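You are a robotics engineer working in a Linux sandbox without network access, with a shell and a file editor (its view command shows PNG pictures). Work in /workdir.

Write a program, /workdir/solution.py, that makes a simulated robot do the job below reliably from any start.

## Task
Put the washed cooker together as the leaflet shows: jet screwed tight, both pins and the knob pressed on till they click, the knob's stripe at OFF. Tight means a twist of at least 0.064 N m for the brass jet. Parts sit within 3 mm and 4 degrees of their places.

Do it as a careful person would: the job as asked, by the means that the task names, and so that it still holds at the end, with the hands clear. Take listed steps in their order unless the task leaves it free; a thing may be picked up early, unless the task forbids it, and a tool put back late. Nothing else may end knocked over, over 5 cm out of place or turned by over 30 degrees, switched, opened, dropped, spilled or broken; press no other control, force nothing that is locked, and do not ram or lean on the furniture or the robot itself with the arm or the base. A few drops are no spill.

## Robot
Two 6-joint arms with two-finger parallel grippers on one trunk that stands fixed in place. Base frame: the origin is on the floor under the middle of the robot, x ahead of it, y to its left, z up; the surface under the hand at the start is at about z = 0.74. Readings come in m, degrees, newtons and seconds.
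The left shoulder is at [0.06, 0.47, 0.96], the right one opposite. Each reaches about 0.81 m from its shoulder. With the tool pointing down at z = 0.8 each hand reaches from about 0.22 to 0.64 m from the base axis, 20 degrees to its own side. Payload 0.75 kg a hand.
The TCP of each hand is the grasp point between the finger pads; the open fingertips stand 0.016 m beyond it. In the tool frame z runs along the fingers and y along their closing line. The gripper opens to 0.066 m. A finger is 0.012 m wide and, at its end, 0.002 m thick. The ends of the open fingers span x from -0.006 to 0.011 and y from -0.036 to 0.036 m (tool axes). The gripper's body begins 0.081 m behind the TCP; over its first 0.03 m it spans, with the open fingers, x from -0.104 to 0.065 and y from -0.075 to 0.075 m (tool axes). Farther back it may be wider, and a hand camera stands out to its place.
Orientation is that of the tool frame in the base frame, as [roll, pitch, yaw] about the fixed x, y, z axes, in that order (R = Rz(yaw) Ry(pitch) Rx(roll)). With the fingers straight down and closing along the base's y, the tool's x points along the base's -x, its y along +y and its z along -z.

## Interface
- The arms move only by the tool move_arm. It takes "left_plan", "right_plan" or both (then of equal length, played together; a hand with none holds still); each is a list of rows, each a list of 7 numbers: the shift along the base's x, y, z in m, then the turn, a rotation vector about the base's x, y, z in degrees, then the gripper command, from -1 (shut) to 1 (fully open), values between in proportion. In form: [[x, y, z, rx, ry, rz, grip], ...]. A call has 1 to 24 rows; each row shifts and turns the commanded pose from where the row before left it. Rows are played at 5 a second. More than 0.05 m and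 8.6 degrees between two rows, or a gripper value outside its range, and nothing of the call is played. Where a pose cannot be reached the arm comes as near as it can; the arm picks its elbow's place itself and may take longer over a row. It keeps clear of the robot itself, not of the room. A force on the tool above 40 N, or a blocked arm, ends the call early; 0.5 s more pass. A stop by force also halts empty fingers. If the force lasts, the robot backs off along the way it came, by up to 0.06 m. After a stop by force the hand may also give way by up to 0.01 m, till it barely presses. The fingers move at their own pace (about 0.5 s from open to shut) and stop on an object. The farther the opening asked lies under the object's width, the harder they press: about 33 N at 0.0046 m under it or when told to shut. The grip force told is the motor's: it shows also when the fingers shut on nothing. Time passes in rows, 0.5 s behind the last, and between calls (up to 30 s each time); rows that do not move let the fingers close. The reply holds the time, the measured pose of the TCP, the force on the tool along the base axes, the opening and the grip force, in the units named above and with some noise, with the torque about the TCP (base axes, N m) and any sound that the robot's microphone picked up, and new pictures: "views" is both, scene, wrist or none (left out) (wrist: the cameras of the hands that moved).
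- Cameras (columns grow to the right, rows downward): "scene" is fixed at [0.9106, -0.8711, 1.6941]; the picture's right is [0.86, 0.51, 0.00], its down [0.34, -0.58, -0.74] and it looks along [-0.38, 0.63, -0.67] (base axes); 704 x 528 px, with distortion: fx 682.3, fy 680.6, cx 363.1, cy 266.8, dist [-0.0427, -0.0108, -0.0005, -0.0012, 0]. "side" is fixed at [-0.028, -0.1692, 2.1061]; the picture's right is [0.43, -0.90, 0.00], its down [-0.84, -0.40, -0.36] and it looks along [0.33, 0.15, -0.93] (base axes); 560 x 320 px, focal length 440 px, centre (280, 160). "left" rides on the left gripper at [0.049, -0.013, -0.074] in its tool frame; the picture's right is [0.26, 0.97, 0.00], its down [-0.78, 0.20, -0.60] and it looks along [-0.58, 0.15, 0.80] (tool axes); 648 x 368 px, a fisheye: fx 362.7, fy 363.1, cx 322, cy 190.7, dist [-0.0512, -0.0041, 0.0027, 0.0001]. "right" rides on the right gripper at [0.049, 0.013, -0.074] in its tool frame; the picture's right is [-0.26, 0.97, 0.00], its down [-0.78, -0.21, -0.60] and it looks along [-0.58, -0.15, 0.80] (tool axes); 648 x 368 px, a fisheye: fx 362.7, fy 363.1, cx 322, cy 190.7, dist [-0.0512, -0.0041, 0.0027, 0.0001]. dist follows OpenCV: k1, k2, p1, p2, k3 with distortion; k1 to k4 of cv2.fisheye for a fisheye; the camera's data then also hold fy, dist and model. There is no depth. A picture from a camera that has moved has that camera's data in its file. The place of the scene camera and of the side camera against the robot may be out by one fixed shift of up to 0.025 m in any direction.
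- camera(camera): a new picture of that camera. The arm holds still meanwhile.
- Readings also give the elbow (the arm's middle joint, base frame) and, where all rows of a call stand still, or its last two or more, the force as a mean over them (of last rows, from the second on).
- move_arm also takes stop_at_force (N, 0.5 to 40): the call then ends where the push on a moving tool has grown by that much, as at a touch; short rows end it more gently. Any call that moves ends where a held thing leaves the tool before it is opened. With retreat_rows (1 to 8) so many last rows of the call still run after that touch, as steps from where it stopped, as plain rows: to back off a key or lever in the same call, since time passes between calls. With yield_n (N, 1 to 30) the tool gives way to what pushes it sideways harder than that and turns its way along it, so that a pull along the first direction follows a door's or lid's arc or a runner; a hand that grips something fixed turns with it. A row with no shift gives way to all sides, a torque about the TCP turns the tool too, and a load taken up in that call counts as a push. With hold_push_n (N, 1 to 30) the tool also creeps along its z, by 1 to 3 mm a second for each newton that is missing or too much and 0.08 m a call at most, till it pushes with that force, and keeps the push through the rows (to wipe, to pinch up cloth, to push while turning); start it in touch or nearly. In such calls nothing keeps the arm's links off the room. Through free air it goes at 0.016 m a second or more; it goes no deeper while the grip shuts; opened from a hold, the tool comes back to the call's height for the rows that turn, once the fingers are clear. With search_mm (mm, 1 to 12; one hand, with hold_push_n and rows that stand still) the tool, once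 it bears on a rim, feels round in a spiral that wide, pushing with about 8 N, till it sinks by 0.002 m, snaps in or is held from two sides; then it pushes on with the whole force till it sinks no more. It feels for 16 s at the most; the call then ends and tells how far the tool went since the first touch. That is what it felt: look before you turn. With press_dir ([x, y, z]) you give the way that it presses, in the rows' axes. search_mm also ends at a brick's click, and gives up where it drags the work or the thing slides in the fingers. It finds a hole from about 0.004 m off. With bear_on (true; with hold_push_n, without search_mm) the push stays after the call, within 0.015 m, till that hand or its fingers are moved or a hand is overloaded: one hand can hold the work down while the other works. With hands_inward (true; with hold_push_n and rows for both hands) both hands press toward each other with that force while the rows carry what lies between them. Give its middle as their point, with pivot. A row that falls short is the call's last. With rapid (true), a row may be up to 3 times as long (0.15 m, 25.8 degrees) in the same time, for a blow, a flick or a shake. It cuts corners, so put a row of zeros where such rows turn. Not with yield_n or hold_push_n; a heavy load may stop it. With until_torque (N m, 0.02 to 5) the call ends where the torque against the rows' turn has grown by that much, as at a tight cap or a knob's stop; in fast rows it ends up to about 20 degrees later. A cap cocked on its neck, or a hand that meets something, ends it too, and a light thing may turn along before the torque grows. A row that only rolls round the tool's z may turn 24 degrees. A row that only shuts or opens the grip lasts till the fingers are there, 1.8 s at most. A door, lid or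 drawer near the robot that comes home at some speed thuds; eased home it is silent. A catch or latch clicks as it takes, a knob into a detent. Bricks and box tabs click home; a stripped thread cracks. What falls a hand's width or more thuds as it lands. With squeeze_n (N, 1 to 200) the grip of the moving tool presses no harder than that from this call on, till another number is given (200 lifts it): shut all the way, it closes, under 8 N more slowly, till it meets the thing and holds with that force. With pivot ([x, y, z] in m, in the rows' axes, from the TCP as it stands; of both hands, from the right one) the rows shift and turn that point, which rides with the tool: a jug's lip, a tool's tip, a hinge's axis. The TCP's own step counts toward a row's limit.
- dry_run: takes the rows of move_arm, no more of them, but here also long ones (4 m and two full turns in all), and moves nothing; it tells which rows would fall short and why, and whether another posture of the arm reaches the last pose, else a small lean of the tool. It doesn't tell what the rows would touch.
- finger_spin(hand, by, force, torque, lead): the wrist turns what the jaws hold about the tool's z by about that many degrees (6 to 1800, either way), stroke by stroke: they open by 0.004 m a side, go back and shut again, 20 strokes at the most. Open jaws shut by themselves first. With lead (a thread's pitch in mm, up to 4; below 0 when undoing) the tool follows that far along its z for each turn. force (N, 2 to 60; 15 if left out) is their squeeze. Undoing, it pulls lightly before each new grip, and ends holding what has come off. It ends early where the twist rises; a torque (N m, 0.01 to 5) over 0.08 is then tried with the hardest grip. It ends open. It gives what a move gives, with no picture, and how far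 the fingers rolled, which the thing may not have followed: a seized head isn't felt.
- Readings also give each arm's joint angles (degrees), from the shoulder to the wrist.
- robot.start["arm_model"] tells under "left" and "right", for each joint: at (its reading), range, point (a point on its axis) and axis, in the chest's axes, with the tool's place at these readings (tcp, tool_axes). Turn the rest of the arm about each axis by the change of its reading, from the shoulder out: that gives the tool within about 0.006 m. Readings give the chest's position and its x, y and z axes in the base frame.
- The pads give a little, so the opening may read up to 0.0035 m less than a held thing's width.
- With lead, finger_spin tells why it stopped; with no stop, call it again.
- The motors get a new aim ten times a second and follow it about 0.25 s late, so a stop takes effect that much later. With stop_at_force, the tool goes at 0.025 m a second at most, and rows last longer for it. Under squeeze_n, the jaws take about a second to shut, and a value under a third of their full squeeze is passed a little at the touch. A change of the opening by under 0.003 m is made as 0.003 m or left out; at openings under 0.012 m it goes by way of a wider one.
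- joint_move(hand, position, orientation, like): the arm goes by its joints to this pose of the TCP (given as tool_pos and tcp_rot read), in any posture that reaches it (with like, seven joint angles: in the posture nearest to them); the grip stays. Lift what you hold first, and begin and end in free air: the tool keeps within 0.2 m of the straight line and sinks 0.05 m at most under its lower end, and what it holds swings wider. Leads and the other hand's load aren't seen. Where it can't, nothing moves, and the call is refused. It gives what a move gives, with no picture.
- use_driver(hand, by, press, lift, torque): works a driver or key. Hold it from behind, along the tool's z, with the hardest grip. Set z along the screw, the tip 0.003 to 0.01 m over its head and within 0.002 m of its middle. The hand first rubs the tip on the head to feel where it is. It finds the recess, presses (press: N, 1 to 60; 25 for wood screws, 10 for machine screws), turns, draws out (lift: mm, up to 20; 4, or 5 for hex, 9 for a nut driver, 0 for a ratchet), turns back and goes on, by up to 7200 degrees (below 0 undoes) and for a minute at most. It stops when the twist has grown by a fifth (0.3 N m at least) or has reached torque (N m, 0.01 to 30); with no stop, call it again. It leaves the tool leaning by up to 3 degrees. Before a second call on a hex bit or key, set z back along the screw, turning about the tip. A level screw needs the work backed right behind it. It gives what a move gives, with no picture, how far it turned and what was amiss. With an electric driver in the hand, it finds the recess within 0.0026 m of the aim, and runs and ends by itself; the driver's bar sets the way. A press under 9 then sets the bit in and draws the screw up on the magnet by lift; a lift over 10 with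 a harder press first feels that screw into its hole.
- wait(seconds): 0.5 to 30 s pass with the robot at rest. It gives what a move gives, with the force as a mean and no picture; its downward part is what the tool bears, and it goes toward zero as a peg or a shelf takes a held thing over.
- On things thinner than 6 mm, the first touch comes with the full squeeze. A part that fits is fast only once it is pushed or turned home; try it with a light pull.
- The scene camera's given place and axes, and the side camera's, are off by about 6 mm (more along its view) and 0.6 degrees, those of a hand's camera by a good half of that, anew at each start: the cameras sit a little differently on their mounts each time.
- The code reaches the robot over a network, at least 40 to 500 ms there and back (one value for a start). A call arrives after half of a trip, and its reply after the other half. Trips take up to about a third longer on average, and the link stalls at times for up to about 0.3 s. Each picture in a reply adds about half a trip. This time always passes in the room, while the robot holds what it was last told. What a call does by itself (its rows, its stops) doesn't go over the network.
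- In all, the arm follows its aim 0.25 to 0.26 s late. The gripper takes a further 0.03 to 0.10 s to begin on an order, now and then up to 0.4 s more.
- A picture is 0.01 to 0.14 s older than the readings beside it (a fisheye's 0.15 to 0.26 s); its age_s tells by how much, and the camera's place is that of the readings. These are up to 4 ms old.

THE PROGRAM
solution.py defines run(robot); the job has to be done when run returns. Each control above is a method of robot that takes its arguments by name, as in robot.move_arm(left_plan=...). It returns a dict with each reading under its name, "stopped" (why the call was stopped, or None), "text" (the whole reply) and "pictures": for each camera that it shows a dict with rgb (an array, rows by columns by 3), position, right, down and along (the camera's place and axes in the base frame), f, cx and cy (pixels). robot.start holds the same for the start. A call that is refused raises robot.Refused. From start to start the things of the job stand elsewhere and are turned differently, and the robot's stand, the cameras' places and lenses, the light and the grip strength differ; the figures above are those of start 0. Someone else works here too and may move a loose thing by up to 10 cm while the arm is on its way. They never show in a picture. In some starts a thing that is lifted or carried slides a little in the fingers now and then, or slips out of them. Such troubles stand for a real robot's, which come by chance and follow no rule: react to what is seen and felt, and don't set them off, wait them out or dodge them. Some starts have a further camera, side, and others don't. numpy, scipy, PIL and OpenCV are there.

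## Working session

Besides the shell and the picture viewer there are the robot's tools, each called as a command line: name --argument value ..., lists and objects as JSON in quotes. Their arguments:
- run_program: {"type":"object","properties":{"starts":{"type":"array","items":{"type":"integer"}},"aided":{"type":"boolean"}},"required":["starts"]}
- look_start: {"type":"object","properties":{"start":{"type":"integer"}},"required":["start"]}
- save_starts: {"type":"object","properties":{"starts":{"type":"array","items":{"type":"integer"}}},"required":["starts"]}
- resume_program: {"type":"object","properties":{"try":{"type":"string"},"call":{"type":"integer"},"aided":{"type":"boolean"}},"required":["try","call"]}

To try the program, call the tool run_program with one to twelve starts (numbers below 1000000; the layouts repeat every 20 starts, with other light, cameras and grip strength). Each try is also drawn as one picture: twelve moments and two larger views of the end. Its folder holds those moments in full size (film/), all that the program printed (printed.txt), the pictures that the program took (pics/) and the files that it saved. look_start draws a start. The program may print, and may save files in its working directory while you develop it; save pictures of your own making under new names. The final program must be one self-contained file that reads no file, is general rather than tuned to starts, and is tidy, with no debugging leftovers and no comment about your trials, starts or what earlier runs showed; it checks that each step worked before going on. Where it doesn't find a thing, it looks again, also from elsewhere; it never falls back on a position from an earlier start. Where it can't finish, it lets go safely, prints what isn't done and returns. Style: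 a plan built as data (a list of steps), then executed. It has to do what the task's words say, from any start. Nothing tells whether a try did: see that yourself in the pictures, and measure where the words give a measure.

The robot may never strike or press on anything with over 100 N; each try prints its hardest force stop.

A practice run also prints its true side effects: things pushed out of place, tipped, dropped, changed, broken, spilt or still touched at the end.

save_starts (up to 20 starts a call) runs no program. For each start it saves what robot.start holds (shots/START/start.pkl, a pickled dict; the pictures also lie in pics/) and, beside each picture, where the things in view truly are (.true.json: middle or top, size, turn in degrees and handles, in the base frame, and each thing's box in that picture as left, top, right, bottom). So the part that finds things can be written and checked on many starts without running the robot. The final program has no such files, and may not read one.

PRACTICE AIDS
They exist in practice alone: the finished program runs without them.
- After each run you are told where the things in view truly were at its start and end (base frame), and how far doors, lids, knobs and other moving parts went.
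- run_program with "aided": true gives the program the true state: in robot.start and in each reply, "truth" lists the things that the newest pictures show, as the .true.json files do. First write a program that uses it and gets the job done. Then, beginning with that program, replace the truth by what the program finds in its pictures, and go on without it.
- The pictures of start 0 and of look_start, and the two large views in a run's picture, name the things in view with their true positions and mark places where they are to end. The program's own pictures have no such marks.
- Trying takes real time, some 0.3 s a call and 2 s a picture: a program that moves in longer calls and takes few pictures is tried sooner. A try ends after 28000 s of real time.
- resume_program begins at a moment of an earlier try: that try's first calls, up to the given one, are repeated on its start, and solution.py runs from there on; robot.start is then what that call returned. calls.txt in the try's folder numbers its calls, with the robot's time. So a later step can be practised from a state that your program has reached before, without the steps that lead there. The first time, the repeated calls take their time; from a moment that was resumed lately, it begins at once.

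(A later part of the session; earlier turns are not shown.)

```bash
cd /workdir; cat src/d_arm.py src/e_parts.py
```

```text
# ---------------------------------------------------------------- the arms

JOINTS = [0, 1, 3, 4, 5, 6]
STIFFNESS = np.array([43, 290, 240, 10.4, 40, 10.4])        # N m / rad
FRICTION = np.array([0.3, 0.6, 0.28, 0.2, 0.2, 0.4]) * DEG  # how far a moving joint trails its command
FADE = np.array([0.5, 1, 1, 1, 1, 1])                       # the soft waist loses that lead when it stops
FULL_OPENING = 66 * MM
REACH = 0.588                                               # shoulder to wrist, the elbow still bent
HAND = 0.2                                                  # wrist to TCP
SIGHT = np.array([14, 0, 15]) * MM                          # tool frame: a point amid the camera's free view
# How far the arm may differ from its readings: its height, joint zeros, joint sag per N m, the tool's seat.
ERROR_SIZE = np.r_[4 * MM, np.array([1, 1, 3, 3, 3, 0.08, 0.15, 0.5]) * DEG, spread(1.5, 1.5, 1.5, 0.3, 0.3, 0.3)]


def hand_axes(azimuth, lean=0.0):
    """Fingers down, leaning toward the azimuth; they close across it, level."""
    return about("z", azimuth) @ about("y", 180 - lean)


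class Chain:
    """An arm's kinematics, as read or corrected by its calibrated errors."""

    def __init__(self, model, chest):
        self.zero = np.array(model["at"])[JOINTS] * DEG
        self.limits = np.array(model["range"])[JOINTS] * DEG
        self.axes = unit(np.array(model["axis"])[JOINTS])
        self.points = np.array(model["point"])[JOINTS] + chest
        self.tool = frame(np.array(model["tcp"]) + chest, squared_up(model["tool_axes"]).T)
        self.shoulder = self.points[1]

    def links(self, joints):
        pose, axes, points = np.eye(4), [], []
        for axis, point, angle in zip(self.axes, self.points, joints - self.zero):
            axes.append(pose[:3, :3] @ axis)
            points.append(carry(pose, point))
            turn = spin(axis * angle)
            pose = pose @ frame(point - turn @ point, turn)
        pose, axes, points = pose @ self.tool, np.array(axes), np.array(points)
        return pose, np.c_[np.cross(axes, pose[:3, 3] - points), axes].T, points

    def weight_torques(self, joints):
        """Roughly what the arm's weight puts on the shoulder, the elbow and the wrist."""
        pose, jacobian, points = self.links(joints)
        masses = [(points[1] + points[2]) / 2, points[3], (points[4] + pose[:3, 3]) / 2]
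        return np.array([sum(np.cross(mass - points[joint], -8.5 * UP) @ jacobian[3:, joint] for mass in masses[k:])
                         for k, joint in enumerate((1, 2, 4))])

    def pose(self, joints, errors=None):
        if errors is None:
            return self.links(joints)[0]
        true = joints + np.r_[0, errors[1:6]]
        true[[1, 2, 4]] += errors[6:9] * self.weight_torques(joints)
        return shifted(self.links(true)[0], errors[0] * UP) @ frame(errors[9:12], spin(errors[12:]))

    def triangle(self, wrist):
        """The arm's bearing, the upper arm's rise and the elbow's angle that put the wrist at this point."""
        upper, fore = np.linalg.norm(np.diff(self.points[[1, 2, 4]], axis=0), axis=1)
        way = wrist - self.shoulder
        span = np.clip(np.linalg.norm(way), 0.05, 0.99 * (upper + fore))
        return np.array([heading(way) * DEG * self.axes[0, 2],
                         -np.arctan2(way[2], flat(way)) - np.arccos((upper ** 2 + span ** 2 - fore ** 2) / (2 * upper * span)),
                         -np.arccos((upper ** 2 + fore ** 2 - span ** 2) / (2 * upper * fore))])

    def solve(self, pose, errors):
        """The joints that put the tool at this pose, elbow up and wrist bent down; None if there are none."""
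        joints = np.zeros(6)
        joints[:3] = self.zero[:3] + self.triangle(pose[:3, 3] - HAND * pose[:3, 2]) - self.triangle(self.points[4])
        straight, jacobian, _ = self.links(joints)
        basis = np.c_[jacobian[3:, 3], jacobian[3:, 4], np.cross(jacobian[3:, 3], jacobian[3:, 4])]
        joints[3:] = Rotation.from_matrix(basis.T @ pose[:3, :3] @ straight[:3, :3].T @ basis).as_euler("XYX")
        for _ in range(15):
            miss = gap(self.pose(joints, errors), pose)
            if np.linalg.norm(miss) < 2e-5:
                inside = (joints > self.limits[:, 0] + 3 * DEG) & (joints < self.limits[:, 1] - 3 * DEG)
                return joints if inside.all() and joints[2] > 20 * DEG and joints[4] > 8 * DEG else None
            jacobian = self.links(joints)[1]
            step = np.linalg.solve(jacobian.T @ jacobian + 1e-6 * np.eye(6), jacobian.T @ miss)
            joints = joints + step * min(1, 0.3 / abs(step).max())
            joints[2] = max(joints[2], 15 * DEG)
        return None


class Arm:
    """One arm and its camera. Poses are true ones; the joints are steered to make up for their errors."""

    def __init__(self, robot, side):
        self.robot, self.side = robot, side
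        self.chain = Chain(robot.start["arm_model"][side], np.array(robot.start["chest position"]))
        self.errors, self.heard = np.zeros(15), ""
        self.read(robot.start)
        picture = robot.start["pictures"][side]
        camera = frame(picture["position"], squared_up([picture[k] for k in ("right", "down", "along")]).T)
        self.mount = inverse(self.chain.pose(self.joints)) @ camera
        self.grip = FULL_OPENING
        self.bias = np.array([0, -0.3, -0.2, 0, 0, 0]) * DEG     # what the command needs beyond friction and push
        self.drag, self.push = np.zeros(6), np.zeros(6)
        self.take_command()

    def read(self, reply):
        self.reply = reply
        coarse = np.array(reply[self.side + "_joint angles"])[JOINTS] * DEG
        told = frame(reply[self.side + "_tool_pos"],
                     Rotation.from_euler("xyz", reply[self.side + "_tcp_rot"], degrees=True).as_matrix())
        pose, jacobian, _ = self.chain.links(coarse)
        trust = 1 / spread(0.06, 0.06, 0.06, 0.04, 0.04, 0.04)
        self.joints = coarse + np.linalg.lstsq(np.r_[jacobian * trust[:, None], np.eye(6) / (0.04 * DEG)],
                                               np.r_[gap(pose, told) * trust, np.zeros(6)], rcond=None)[0]
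        self.opening = reply[self.side + "_opening"]
        self.heard += str(reply.get("heard", ""))

    @property
    def tool(self):
        return self.chain.pose(self.joints, self.errors)

    @property
    def aim(self):
        return self.chain.pose(self.goal, self.errors)

    def take_command(self):
        """Sets the robot's commanded pose to a known one, where the hand is now (in free air)."""
        self.goal, self.command = self.joints, self.chain.pose(self.joints + self.bias)
        angles = np.round(Rotation.from_matrix(self.command[:3, :3]).as_euler("xyz", degrees=True), 1)
        self.command = frame(np.round(self.command[:3, 3], 4),
                             Rotation.from_euler("xyz", angles, degrees=True).as_matrix())
        self.read(self.robot.joint_move(hand=self.side, position=self.command[:3, 3].tolist(),
                                        orientation=angles.tolist(),
                                        like=np.insert(self.joints / DEG, 2, 0).tolist()))

    def play(self, route, push=None, **options):
        """Takes the joints along a route, a row a point, while the hand's push grows to the given wrench."""
        grip = float(np.clip(2 * self.grip / FULL_OPENING - 1, -1, 1))
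        pushes = np.linspace(self.push, np.zeros(6) if push is None else push, len(route) + 1)[1:]
        rows, poses = [], [self.command]
        for joints, self.push in zip(route, pushes):
            self.drag = np.clip(FADE * self.drag + (joints - self.goal) / (0.1 * DEG), -1, 1)
            self.goal = joints
            self.order = (joints + self.bias + FRICTION * self.drag
                          + self.chain.links(joints)[1].T @ self.push / STIFFNESS)
            pose = self.chain.pose(self.order)
            size = gap(poses[-1], pose)
            pieces = int(max(np.linalg.norm(size[:3]) / 0.045, np.linalg.norm(size[3:]) / (8 * DEG))) + 1
            for left in range(pieces, 0, -1):
                twist = gap(poses[-1], pose) / left
                row = np.r_[np.round(twist[:3], 4), np.round(twist[3:] / DEG, 1)]
                poses.append(nudged(poses[-1], row * ([1] * 3 + [DEG] * 3)))
                rows.append(row.tolist() + [grip])
        for first in range(0, len(rows), 24):
            self.read(self.robot.move_arm(**{self.side + "_plan": rows[first:first + 24]}, **options))
            self.command = poses[min(first + 24, len(rows))]
            if self.reply["stopped"] or "out of reach" in self.reply["text"]:
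                self.goal, self.command, self.push = self.joints, self.chain.pose(self.joints), np.zeros(6)
                raise Setback(self.reply["stopped"] or f"the {self.side} arm fell short")

    def solve(self, pose):
        return self.chain.solve(pose, self.errors)

    def route(self, poses, step, start=None):
        """Joints that take the TCP along straight lines through these poses, step apart."""
        route = [self.goal if start is None else start]
        for pose in poses:
            first, last = route[-1], self.solve(pose)
            if last is None:
                raise Setback(f"the {self.side} arm cannot reach {np.round(pose[:3, 3], 3)}")
            here = self.chain.pose(first, self.errors)
            twist = gap(here, pose)
            count = 1 + int(max(np.linalg.norm(twist[:3]) / step, np.linalg.norm(twist[3:]) / min(8 * step, 7 * DEG),
                                abs(last - first).max() / (9 * DEG)))
            for share in np.arange(1, count) / count:
                blend = first + share * (last - first)
                axes = self.chain.pose(blend, self.errors)[:3, :3]
                straight = self.solve(frame(here[:3, 3] + share * twist[:3], axes))
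                route.append(blend if straight is None else straight)
            route.append(last)
        return route[1:]

    def move(self, *poses, step=25 * MM, linger=0):
        route = self.route(poses, step)
        self.play(route + route[-1:] * linger)

    def rest(self, rows=1, **options):
        self.play([self.goal] * rows, **{"push": self.push, **options})

    def set_grip(self, opening, **options):
        self.grip = opening
        self.rest(3, **options)

    def swoop(self, pose, *onward):
        """Comes down onto a pose at a slant, always the same way so that friction repeats, and goes on."""
        aside = about("z", self.azimuth(pose[:3, 3])) @ [-7 * MM, 8 * MM, 15 * MM]
        route = self.route([shifted(pose, aside)], 12 * MM)
        route += self.route([pose], 2.5 * MM, route[-1])
        self.play(route + (self.route(onward, 1.2 * MM, route[-1]) or route[-1:] * 2))

    def settle(self, pose, within=1.5 * MM, least=1):
        """Swoops onto a pose in free air and trims the commands, till the pose is met."""
        weights = np.array([1, 1, 1, HAND, HAND, HAND])
        for attempt in range(1, 8):
            self.swoop(pose)
            miss = gap(self.tool, pose) * weights
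            good = flat(miss) < within and abs(miss[2]) < 1.5 * within and flat(miss[3:]) < DEG * HAND
            if good and least == 1:
                return
            jacobian = self.chain.links(self.joints)[1] * weights[:, None]
            step = np.linalg.solve(jacobian.T @ jacobian + 0.02 ** 2 * np.eye(6), jacobian.T @ miss)
            gain = np.clip(np.linalg.norm(miss[:3]) / (3 * MM), 0.9 / attempt, 0.9)
            self.bias = np.clip(self.bias + gain * step, -3 * DEG, 3 * DEG)
            if good and attempt >= least:
                return

    def sink(self, pose, beyond=0.0):
        """Comes straight down onto a pose, or beyond it, trimming the drift. Tells how high over it the hand stops."""
        trim, height = np.zeros(3), self.tool[2, 3] - pose[2, 3]
        for level in np.linspace(height, -beyond, 2 + int(abs(height + beyond) / (4 * MM)))[1:]:
            self.move(shifted(pose, level * UP + trim), step=1.5 * MM)
            miss = pose[:3, 3] + level * UP - self.tool[:3, 3]
            if miss[2] < -5 * MM:
                break
            trim = np.clip(trim + 0.7 * miss * (abs(miss) > 0.6 * MM), -3 * MM, 3 * MM)
        return self.tool[2, 3] - pose[2, 3]

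    def rise(self, height):
        self.move(shifted(self.aim, height * UP), step=6 * MM)

    def relax(self):
        """Stops pressing on what the hand touches."""
        self.goal, self.drag = self.joints, np.zeros(6)
        self.rest(2, push=None)

    def azimuth(self, point):
        return heading(point - self.chain.shoulder)

    def stretch(self, pose):
        return np.linalg.norm(pose[:3, 3] - HAND * pose[:3, 2] - self.chain.shoulder)

    def reaches(self, pose, margin=0.0):
        """Whether the arm takes this pose with its elbow and its wrist still well bent."""
        if self.stretch(pose) > REACH - margin:
            return False
        joints = self.solve(pose)
        return joints is not None and joints[4] > 22 * DEG and abs(joints[[3, 5]]).max() < 150 * DEG

    def viewpoint(self, point, distance, lean=0, aside=0, roll=0):
        """A pose from which the camera sees the point just clear of the fingertips, leaning more if it must."""
        eye = self.mount[:3, 3]
        for more in range(lean, 56, 3):
            axes = about("z", self.azimuth(point) + aside) @ about("x", roll) @ hand_axes(0, more)
            pose = frame(point - axes @ (eye + unit(SIGHT - eye) * distance), axes)
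            if self.reaches(pose, 8 * MM):
                return pose
        return None

    def look(self):
        view = View(self.robot.camera(camera=self.side)["pictures"][self.side], self.tool @ self.mount)
        view.tool, view.joints, view.opening = self.tool, self.joints, self.opening
        view.mask_fingers(view.tool, view.opening)
        return view


# ---------------------------------------------------------------- the cooker and its parts (mm)

TABLE = 0.74
TRAY, BLOCK = TABLE + 4 * MM, TABLE + 9 * MM    # where the feet of the parts and of the pins stand
COOKER_TOP = TABLE + 69.5 * MM
WHITE_SOCKET, COPPER_SOCKET, SPINDLE = (-37, 37), (-37, -37), (-130, -88.3)
# The cooker's frame lies on its top, in the middle of the burner; x points to the back and to OFF.
BURNER = [Round(0, 3.6, 62.1, bore=37, rims="TB"), Round(0, 2.8, 62, bore=36, rims="t"),
          Round(-17.3, 0, 62, bore=35.15, rims="b"), Round(-17.1, -11.4, 9, rims="TBS")]
TOP = Prism(0, 0, box(-171.7, 104.3, -138, 138), rims="T")
COOKER = BURNER + [
    TOP, Round(-11.4, -3.6, 2.5, rims="S"),
    Round(0.4, 4.3, 8.15, at=SPINDLE, rims="TB"), Round(4.3, 18.5, 3, at=SPINDLE, rims="S"),
    Round(18.5, 19.7, 3, top=1.9, at=SPINDLE, rims="T")] + [
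    solid for at in (WHITE_SOCKET, COPPER_SOCKET) for solid in (Round(4.6, 11.45, 6.65, bore=2.7, at=at, rims="BtS"),
                                                                Round(11.45, 12, 6.9, bore=3.8, at=at, rims="T"))]
BODY = [Prism(-68, -18, box(-172, 105, -147, 147)), Round(-18, 0, 140, bore=36), Prism(-18, 0, box(-172, -40, -140, 140))]
WORK_PLACE = np.array([0.48, 0, COOKER_TOP])
# Distance (mm), lean, azimuth and roll (degrees) of the hand for the pictures that calibrate an arm.
CALIBRATION_VIEWS = [(300, 0, 0, 0), (330, 24, 0, 0), (240, 0, -30, 10), (220, 36, -28, 0), (190, 0, 0, -12),
                     (230, 0, 30, 0), (220, 36, 28, 0), (180, 39, 0, 0), (165, 0, 0, 8)]


class Part:
    """A loose part. Its frame lies under its middle; seat is that point on the finished cooker.

    entry is its height over the seat where it first meets its mate, width its size between the fingers, tip the
    fingertips' height over its foot, and period the turn after which it looks the same (0 if it is round).
    """

    def __init__(self, name, side, solids, seat, entry, width, tip, period=0, turns=range(0, 360, 12), aside=0, ahead=0,
                 stands=TRAY, swing=0, play=3):
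        self.name, self.side, self.solids, self.period, self.stands = name, side, solids, period, stands
        self.seat, self.entry, self.width, self.tip = np.array(seat) * MM, entry * MM, width * MM, tip * MM
        self.turns, self.aside, self.ahead, self.swing, self.play = turns, aside * MM, ahead * MM, swing, play
        self.opening = min(self.width + 16 * MM, FULL_OPENING)
        self.height = max(solid.high for solid in solids)
        self.radius = max(solid.radius for solid in solids)


JET = Part("brass jet", "right", [
    Prism(0, 16.7, polygon(7.5, 6), "brass"), Round(16.7, 20, 6.5, top=3.8, colour="brass", rims="T")],
    seat=(0, 0, -9.5), entry=6.6, width=13, tip=4, period=60, turns=range(0, 360, 60), swing=36)
TUBE = Part("mixing tube", "right", [
    Round(0, 33.4, 12.5, bore=9.5, colour=None), Round(33.4, 33.4, 9.5, colour="shade", rims="")],
    seat=(0, 0, -17.4), entry=27, width=25, tip=19)
SENSOR = Part("flame sensor", "left", [
    Round(0, 7.2, 2.5, colour=None, rims="BS"), Round(7.2, 22.7, 4.3, colour="copper"),
    Round(22.7, 32, 2.1, top=1.1, colour="copper", rims="S")],
    seat=(*COPPER_SOCKET, 5), entry=7, width=8.6, tip=11, stands=BLOCK, play=0.3)
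SPARK = Part("spark pin", "left", [
    Round(0, 7.9, 2.5, colour=None, rims="BS"), Round(7.9, 23.3, 5.25, colour="white"),
    Round(23.3, 32, 0.7, colour=None, rims="S")],
    seat=(*WHITE_SOCKET, 5), entry=7, width=10, tip=11, stands=BLOCK, play=0.3)
HEAD = Part("burner head", "right", [
    Round(0, 7, 33, bore=13, colour=None, rims=""), Round(7, 10.8, 41.7, bore=12.8, rims="Tt"),
    Round(10.8, 21, 23.7, bore=12.8, rims="TB"), Round(21, 23.2, 23.7, top=22.5, bore=13, rims="Tt")],
    seat=(0, 0, -2.6), entry=19, width=47, tip=13)
CROWN = Part("burner crown", "right", [
    Round(0.5, 2.95, 37.2, bore=25, colour=None, rims="TBb"), Round(2.95, 8.3, 37.2, 25, 28.9, colour="brass", rims="T"),
    Round(8.3, 20.6, 29.05, bore=24.9, colour=None, rims="TS"), Round(20.6, 21.1, 29.05, 24.9, 28.5, colour="brass", rims="t")],
    seat=(0, 0, 8.3), entry=13, width=58, tip=9)
CAP = Part("burner cap", "right", [
    Round(0, 6.2, 21, colour=None, rims=""), Round(6.2, 12.4, 29.5, colour=None, rims="TB"),
    Round(12.4, 15.4, 29.5, top=27.4, colour="enamel", rims="T")],
    seat=(0, 0, 23), entry=6, width=59, tip=4)
RING = Part("drip ring", "right", [
    Round(0, 17, 87.2, bore=84.7, rims="TBtS"), Round(0, 1.4, 85, bore=63.2, rims="Tt")],
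    seat=(0, 0, 0), entry=30, width=2, tip=4.5, aside=86)
COLLAR = Part("knob collar", "left", [
    Round(0, 2, 24.7, bore=11, colour=None, rims="B"), Round(2, 6.7, 25, bore=9, colour="red", rims="Tb"),
    Round(6.7, 9.2, 25, top=23.3, bore=8.85, colour="red", rims="Tt")],
    seat=(*SPINDLE, 0), entry=21, width=50, tip=2)
KNOB = Part("knob", "left", [
    Round(0, 9.8, 18.8, colour="black"), Prism(9.8, 24.5, box(-18.3, 18.3, -5.2, 5.2), "black"),
    Prism(24.5, 24.5, box(4.3, 16.8, -1.9, 1.9), "white", rims="T")],
    seat=(*SPINDLE, 9.2), entry=11, width=10.4, tip=13, period=360, turns=(0, 180))
SUPPORT = Part("pan support", "left", [Round(0.5, 10.9, 93.9, bore=88.6, colour="black", rims="TBtb")] + [
    solid for yaw in range(0, 360, 90) for solid in (Prism(48, 59.5, box(40, 98.5, -2.7, 2.7, yaw), "black"),
                                                     Prism(3, 48, box(90.5, 98.5, -2.7, 2.7, yaw), None, rims="S"))],
    seat=(0, 0, 0), entry=19, width=5.4, tip=44, period=90, turns=(0, 90, 180, 270), ahead=-48)
PARTS = [RING, SUPPORT, HEAD, CROWN, CAP, COLLAR, KNOB, TUBE, JET, SENSOR, SPARK]
```

```bash
cd /workdir; cat src/f_survey.py src/f_zfind.py src/g_work.py src/h_scout.py
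```

```text
# ---------------------------------------------------------------- calibration

def fit_mount(views, mount):
    """The camera's true place on the hand, from pictures of its own fingers."""
    def finger_edges(view, _):
        edges = [line(*ends, 1.3 * MM) for finger in on_fingers(FINGER_EDGES, view.opening) for ends in finger]
        return [np.vstack(column) for column in zip(*edges)]

    bare = [View(view.picture, mount) for view in views]
    for view, taken in zip(bare, views):
        view.opening = taken.opening
    shifts = lattice(1.2 * MM, 10 * MM, 10 * MM, 22 * MM) @ mount[:3, :3].T
    loose = np.kron(np.eye(2), mount[:3, :3]) * spread(2.5, 2.5, 5, 0.12, 0.12, 0.12)
    scores = sum(view.scan(*finger_edges(view, None), shifts, 2.5) for view in bare)
    fits = [fit_edges(bare, finger_edges, np.eye(4), loose, (5, 4, 3, 2, 2), start=frame(shifts[k]))
            for k in peaks(shifts, scores, 2.5 * MM, 6)]
    best = max(fits, key=lambda fit: fit.matched)
    return inverse(best.pose) @ mount


def redness(colours):
    return (colours[..., 0] - colours[..., 1]) / (colours.sum(-1) + 30)


def spot_cooker(view, near, within):
    """Looks for the cooker in one picture: first its well, then the copper socket beside it."""
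    guesses = []
    for tile in lattice(60 * MM, within + 29 * MM, within + 29 * MM, 0):
        pose = upright(near + tile)
        points, ways = outline(BURNER, pose, view.eye, 5 * MM)
        shifts = lattice(2.5 * MM, 30 * MM, 30 * MM, 0)
        for lift in (-12, 0, 12):
            lifted = shifts + unit(view.eye - pose[:3, 3]) * lift * MM
            scores = view.scan(carry(pose, points), ways, lifted, 2.5)
            guesses.append(np.r_[pose[:3, 3] + lifted[scores.argmax()], scores.max()])
    guesses, fits = np.array(guesses), []
    for k in peaks(guesses[:, :3], guesses[:, 3], 8 * MM, 4):
        poses = [upright(guesses[k, :3], yaw) for yaw in range(0, 360, 3)]
        sockets = np.array([carry(pose, np.r_[COPPER_SOCKET, 9] * MM) for pose in poses])
        smooth = cv2.GaussianBlur(view.image * view.free[..., None], (0, 0), 4)
        pose = poses[redness(sample(smooth, view.project(sockets))).argmax()]
        fits.append(fit_shape([view], COOKER, pose, spread(8, 8, 8, 2, 2, 3), (10, 8, 8, 6, 6, 4, 4, 3, 2)))
    return max(fits, key=lambda fit: fit.matched)


class Survey:
    """Where the cooker stands for one arm and how that arm errs, fitted to its sightings of the cooker."""

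    def __init__(self, arm):
        self.arm, self.sightings, self.cooker = arm, [], None

    def add(self, view, fit):
        lever = np.eye(6)
        lever[:3, 3:] = np.cross(fit.pose[:3, 3] - view.tool[:3, 3], np.eye(3))
        noise = lever @ np.diag(spread(0.25, 0.25, 0.25, 0.07, 0.07, 0.07) ** 2) @ lever.T
        weights = np.linalg.inv(np.linalg.cholesky(np.linalg.inv(fit.information + np.eye(6)) + noise))
        self.sightings.append((view.joints, inverse(view.tool) @ fit.pose, weights))

        def cooker(x):
            return upright([x[15], x[16], COOKER_TOP], x[17])

        def misses(x):
            seen = [weights @ gap(cooker(x), self.arm.chain.pose(joints, x[:15]) @ relative)
                    for joints, relative, weights in self.sightings]
            return np.concatenate([miss / (1 + miss @ miss / 25) ** 0.25 for miss in seen] + [x[:15] / ERROR_SIZE])

        start = np.r_[self.arm.errors, fit.pose[:2, 3], yaw_of(fit.pose)]
        result = least_squares(misses, start, x_scale=np.r_[ERROR_SIZE, 5 * MM, 5 * MM, 1], max_nfev=15)
        self.arm.errors, self.cooker, self.misses = result.x[:15], cooker(result.x), result.fun

    def sight(self, view):
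        """Adds what a picture shows of the cooker, if it does."""
        fit = Fit(None)
        if len(self.sightings) >= 2:
            fit = fit_shape([view], COOKER, self.cooker, spread(4, 4, 4, 1, 1, 1), (8, 6, 4, 3, 2, 2))
        if fit.share < 0.5:
            near = (WORK_PLACE, 150 * MM) if self.cooker is None else (self.cooker[:3, 3], 50 * MM)
            fit = max(fit, spot_cooker(view, *near), key=lambda fit: fit.matched)
        if fit.share > 0.4 and fit.matched > 100:
            self.add(view, fit)

    @property
    def sound(self):
        """Whether enough sightings agree with each other."""
        return len(self.sightings) >= 6 and np.sqrt(np.mean(self.misses[:-15] ** 2)) < 1.5


# ---------------------------------------------------------------- finding parts

def judge(views, part, fit):
    """Rates a fit by its edges, its colours and how much of the part shows."""
    whole = max(len(edges_of(part.solids)(view, fit.pose)[0]) for view in views)
    colour = max(view.colour_match(part.solids, fit.pose)[0] for view in views)
    fit.merit = fit.share * min(1, 0.3 + colour) * min(1, 2 * fit.expected / whole)
    return fit


def refine(views, part, pose, rise=1.5):
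    """Fits a part that rests near this pose, trying each way it can be turned."""
    if part.period and tilt_of(pose) < 45:
        shifts, guesses = lattice(1 * MM, 3 * MM, 3 * MM, 0), []
        for yaw in np.arange(0, part.period, max(3, part.period / 36)):
            turned = pose @ upright((0, 0, 0), yaw)
            points, ways = edges_of(part.solids)(views[-1], turned)
            scores = views[-1].scan(carry(turned, points), ways @ turned[:3, :3].T, shifts, 1.0)
            guesses.append(np.r_[shifts[scores.argmax()], yaw, scores.max()])
        guesses = np.array(guesses)
        starts = [shifted(pose @ upright((0, 0, 0), guesses[k, 3]), guesses[k, :3])
                  for k in peaks(guesses[:, 3:4], guesses[:, 4], part.period / 5, 3)]
    else:
        starts = [pose]
    sigma = spread(3, 3, rise, 0.3, 0.3, 5 if part.period or tilt_of(pose) > 45 else 0)
    return max((judge(views, part, fit_shape(views, part.solids, start, sigma, (4, 3, 2.5, 2))) for start in starts),
               key=lambda fit: fit.merit)


def spot(view, part, guess, within, vacant):
    """The best match for a part in one picture, among vacant places level with the guess and within reach of it."""
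    half, guesses = min(within, 45 * MM), []
    for tile in lattice(2 * half, within + half - MM, within + half - MM, 0):
        pose = shifted(guess, tile)
        pixel = np.linalg.norm(view.eye - pose[:3, 3]) / view.focal[0]
        shifts = lattice(2.5 * pixel, half, half, 0)
        shown = view.sees(carry(pose, [0, 0, part.height]) + shifts) | (part.radius > 30 * MM)
        shifts = shifts[shown & vacant(part, pose[:3, 3] + shifts)]
        if len(shifts) and pixel < 1.7 * MM and view.sees(carry(pose, lattice(half, half, half, 0))).any():
            points, ways = outline(part.solids, pose, view.eye, max(4 * pixel, part.radius / 6))
            scores = view.scan(carry(pose, points), ways @ pose[:3, :3].T, shifts, 1.6)
            scores *= 0.3 + view.colour_match(part.solids, pose, shifts)
            guesses += [np.r_[tile + shifts[k], scores[k]] for k in peaks(shifts, scores, 6 * MM, 2)]
    guesses = np.array(guesses).reshape(-1, 4)
    fits = [refine([view], part, shifted(guess, guesses[k, :3]))
            for k in peaks(guesses[:, :3], guesses[:, 3], 6 * MM, min(4, len(guesses)))]
    return max(fits, key=lambda fit: fit.merit, default=Fit(guess))


# ---------------------------------------------------------------- grasping

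PAD = np.array([3, 0, 9]) * MM            # tool frame: where the pads take a part
FINGERTIP = np.array([8, 0, 15.5]) * MM   # and their lowest corner


def grasp_pose(part, foot, azimuth, lean):
    """The tool's pose for holding a part whose foot is at this point."""
    axes = hand_axes(azimuth, lean)
    between = foot + about("z", azimuth) @ [part.ahead, part.aside, part.tip]
    return frame(between - np.r_[(axes @ PAD)[:2], (axes @ FINGERTIP)[2]], axes)


def hand_points(opening):
    """Points on the outside of the fingers and the gripper's body, in the tool frame."""
    corners = FINGER_BULK[0]
    finger = np.vstack([line(corners[a], corners[b], 4 * MM)[0] for a, b in ((1, 4), (4, 6), (0, 5), (3, 8))]
                       + [corners, FINGER_BULK[1], FINGER_BULK[2]])
    body = lattice(10 * MM, 85 * MM, 75 * MM, 0) + np.array([-15, 0, -81]) * MM
    return np.vstack(on_fingers(finger, opening) + [body])


def clearance(points, things):
    """How near the points come to the table or to the things, which are pairs of solids and their pose."""
    return min([points[:, 2].min() - TABLE + 10 * MM] + [
        solid.distance(carry(inverse(pose), points)).min()
        for solids, pose in things for solid in solids if solid.high > solid.low])


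# ---------------------------------------------------------------- a hand that looks

SURVEY_AIMS = [(0.37, 0.26), (0.37, 0.44), (0.58, 0.44), (0.58, 0.24)]
CLOSE_SEARCH = (8, 6, 4, 3, 2, 2)


class Scout(Arm):
    """An arm with its own measure of where things stand. fitted gives the parts on the cooker, in its frame."""

    def __init__(self, robot, side, fitted):
        super().__init__(robot, side)
        self.sign = 1 if side == "left" else -1
        self.fitted, self.places, self.cooker = fitted, {}, None
        self.part, self.held, self.bumped = None, None, False

    def model(self, without=None):
        """The cooker as it is built so far."""
        return COOKER + [solid.moved(at) for part, at in self.fitted.items() if part is not without
                         for solid in part.solids]

    def things(self, without):
        return [(BODY + self.model(without), self.cooker)] + [
            (part.solids, pose) for part, pose in self.places.items() if part is not without]

    def raised(self, pose):
        """The pose at a height where the hand and its load pass over everything, drawn in if the arm needs it."""
        safe = COOKER_TOP + max(solid.high for solid in self.model()) + 22 * MM
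        lowest = carry(pose, hand_points(self.grip))[:, 2].min()
        if self.part:
            lowest = min(lowest, (pose @ self.held)[2, 3])
        inward = unit((self.chain.shoulder - pose[:3, 3]) * [1, 1, 0])
        options = (shifted(pose, max(0, safe - lowest) * UP + back * MM * inward) for back in range(0, 80, 4))
        return next((option for option in options if self.solve(option) is not None), pose)

    def travel(self, pose):
        self.move(self.raised(self.aim), self.raised(pose), pose, linger=1)

    def park(self):
        self.travel(frame([0.33, 0.4 * self.sign, 0.97], hand_axes(-15 * self.sign)))

    def look_at(self, point, distance, lean=0, aside=0, roll=0):
        """A picture of the point, in a list that is empty if the arm cannot get there."""
        pose = self.viewpoint(np.array(point), distance * MM, lean, aside, roll)
        if pose is None:
            return []
        self.travel(pose)
        self.rest()
        return [self.look()]

    def calibrate(self):
        """Finds the camera's place on the hand, then the cooker and the arm's errors."""
        self.travel(self.viewpoint(WORK_PLACE, 0.3))
        views = []
        for opening in (20 * MM, FULL_OPENING):
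            self.set_grip(opening)
            views.append(self.look())
        self.mount = fit_mount(views, self.mount)
        for _ in range(3):
            survey = Survey(self)
            for stand in CALIBRATION_VIEWS:
                for view in self.look_at(WORK_PLACE if survey.cooker is None else survey.cooker[:3, 3], *stand):
                    survey.sight(view)
            if survey.sound:
                self.cooker = survey.cooker
                return
        raise Setback("the cooker is not to be seen")

    def see_cooker(self, view, without=None):
        """Corrects the cooker's place by a picture; tells whether that shows it near where it was."""
        fit = fit_shape([view], self.model(without), self.cooker, spread(4, 4, 0.7, 0.2, 0.2, 0.4), CLOSE_SEARCH)
        seen = fit.share > 0.4 and fit.matched > 60
        if seen:
            self.cooker = upright([*fit.pose[:2, 3], COOKER_TOP], yaw_of(fit.pose))
        return seen

    def find_cooker(self):
        """Looks for the cooker after it may have been pushed."""
        model, shifts = self.model(), lattice(3 * MM, 110 * MM, 110 * MM, 0)
        for distance, aside in ((240, 0), (300, 25), (300, -25)):
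            for view in self.look_at(self.cooker[:3, 3], distance, aside=aside):
                view.blockers = [(self.part.solids, view.tool @ self.held)] if self.part else []
                points, ways = outline(model, self.cooker, view.eye, 8 * MM)
                scores = view.scan(carry(self.cooker, points), ways @ self.cooker[:3, :3].T, shifts, 2.5)
                starts = [self.cooker] + [shifted(self.cooker, shifts[k]) for k in peaks(shifts, scores, 10 * MM, 3)]
                fit = max((fit_shape([view], model, start, spread(8, 8, 0.7, 0.2, 0.2, 5), (14, 12, 10) + CLOSE_SEARCH)
                           for start in starts), key=lambda fit: fit.matched)
                if fit.share > 0.4 and fit.matched > 100:
                    self.cooker = upright([*fit.pose[:2, 3], COOKER_TOP], yaw_of(fit.pose))
                    return
        raise Setback("the cooker is not to be seen")

    def vacant(self, part, feet):
        """At which of these points a loose part could stand: on the cooker or beside it, and clear of the rest."""
        local, burner = carry(inverse(self.cooker), feet), self.cooker[:3, 3]
        vacant = (TOP.distance(local * [1, 1, 0]) < MM) == (local[:, 2] > -30 * MM)
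        vacant &= (abs(feet[:, 0] - 0.5) < 0.27) & (abs(feet[:, 1]) < 0.58)
        vacant &= (feet[:, 0] < burner[0] + 0.17) | (abs(feet[:, 1] - burner[1]) > 0.33)    # the leaflet
        for other, pose in self.places.items():
            if other is not part:
                apart = np.linalg.norm((feet - pose[:3, 3])[:, :2], axis=1)
                vacant &= (apart > other.radius + part.radius - 6 * MM) | (apart < other.radius - part.radius - 30 * MM)
        return vacant

    def guesses(self, views, part, near, within):
        """Where these pictures may show a part, the likeliest place first."""
        for view in views:
            view.blockers = [(BODY, self.cooker)]
        fits = [spot(view, part, upright(near), within, self.vacant) for view in views]
        fits = [fit for fit in fits if fit.merit > 0.35]
        votes = [sum(other.merit for other in fits if flat(gap(fit.pose, other.pose)) < 15 * MM) + fit.merit / 10
                 for fit in fits]
        return [fits[k].pose for k in peaks(np.array([fit.pose[:3, 3] for fit in fits]), votes, 15 * MM, len(fits))]

    def survey(self, parts, lean=-9):
        """Looks over this hand's side of the table and notes where the parts seem to be; gives the pictures."""
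        self.grip = FULL_OPENING
        views = [view for x, y in SURVEY_AIMS for view in self.look_at([x, self.sign * y, TABLE], 360, lean)]
        for part in parts:
            for pose in self.guesses(views, part, [0.5, 0.3 * self.sign, part.stands], 0.35)[:1]:
                self.places[part] = pose
        return views

    def haunts(self, part):
        """Places to look for a part: where it was, what shows round there, then what shows anywhere."""
        if part in self.places:
            last = self.places.pop(part)
            yield last
            views = self.look_at(last[:3, 3], 300) + self.look_at(last[:3, 3], 270, aside=30)
            for level in (part.stands, COOKER_TOP):
                yield from self.guesses(views, part, [*last[:2, 3], level], 0.14)
        for lean in (-9, 12):
            yield from self.guesses(self.survey([], lean), part, [0.5, 0.3 * self.sign, part.stands], 0.35)
            views = self.look_at(self.cooker[:3, 3], 330, lean)
            yield from self.guesses(views, part, self.cooker[:3, 3], 0.18)

    def find(self, part):
        """Finds a loose part and measures its place from close by; gives that picture."""
        self.grip = FULL_OPENING
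        for guess in self.haunts(part):
            for _ in range(2):
                for view in self.look_at(carry(guess, [0, 0, part.height / 2]), 260 if part.radius > 50 * MM else 170):
                    view.blockers = [(self.model(part), self.cooker)]
                    fit = spot(view, part, guess, 30 * MM, self.vacant)
                    if fit.merit > 0.5 and flat(gap(guess, fit.pose)) < 20 * MM:
                        self.places[part] = fit.pose
                        return view
                    guess = fit.pose if fit.merit > 0.5 else None
                if guess is None:
                    break
        raise Setback(f"the {part.name} is not to be seen")
```

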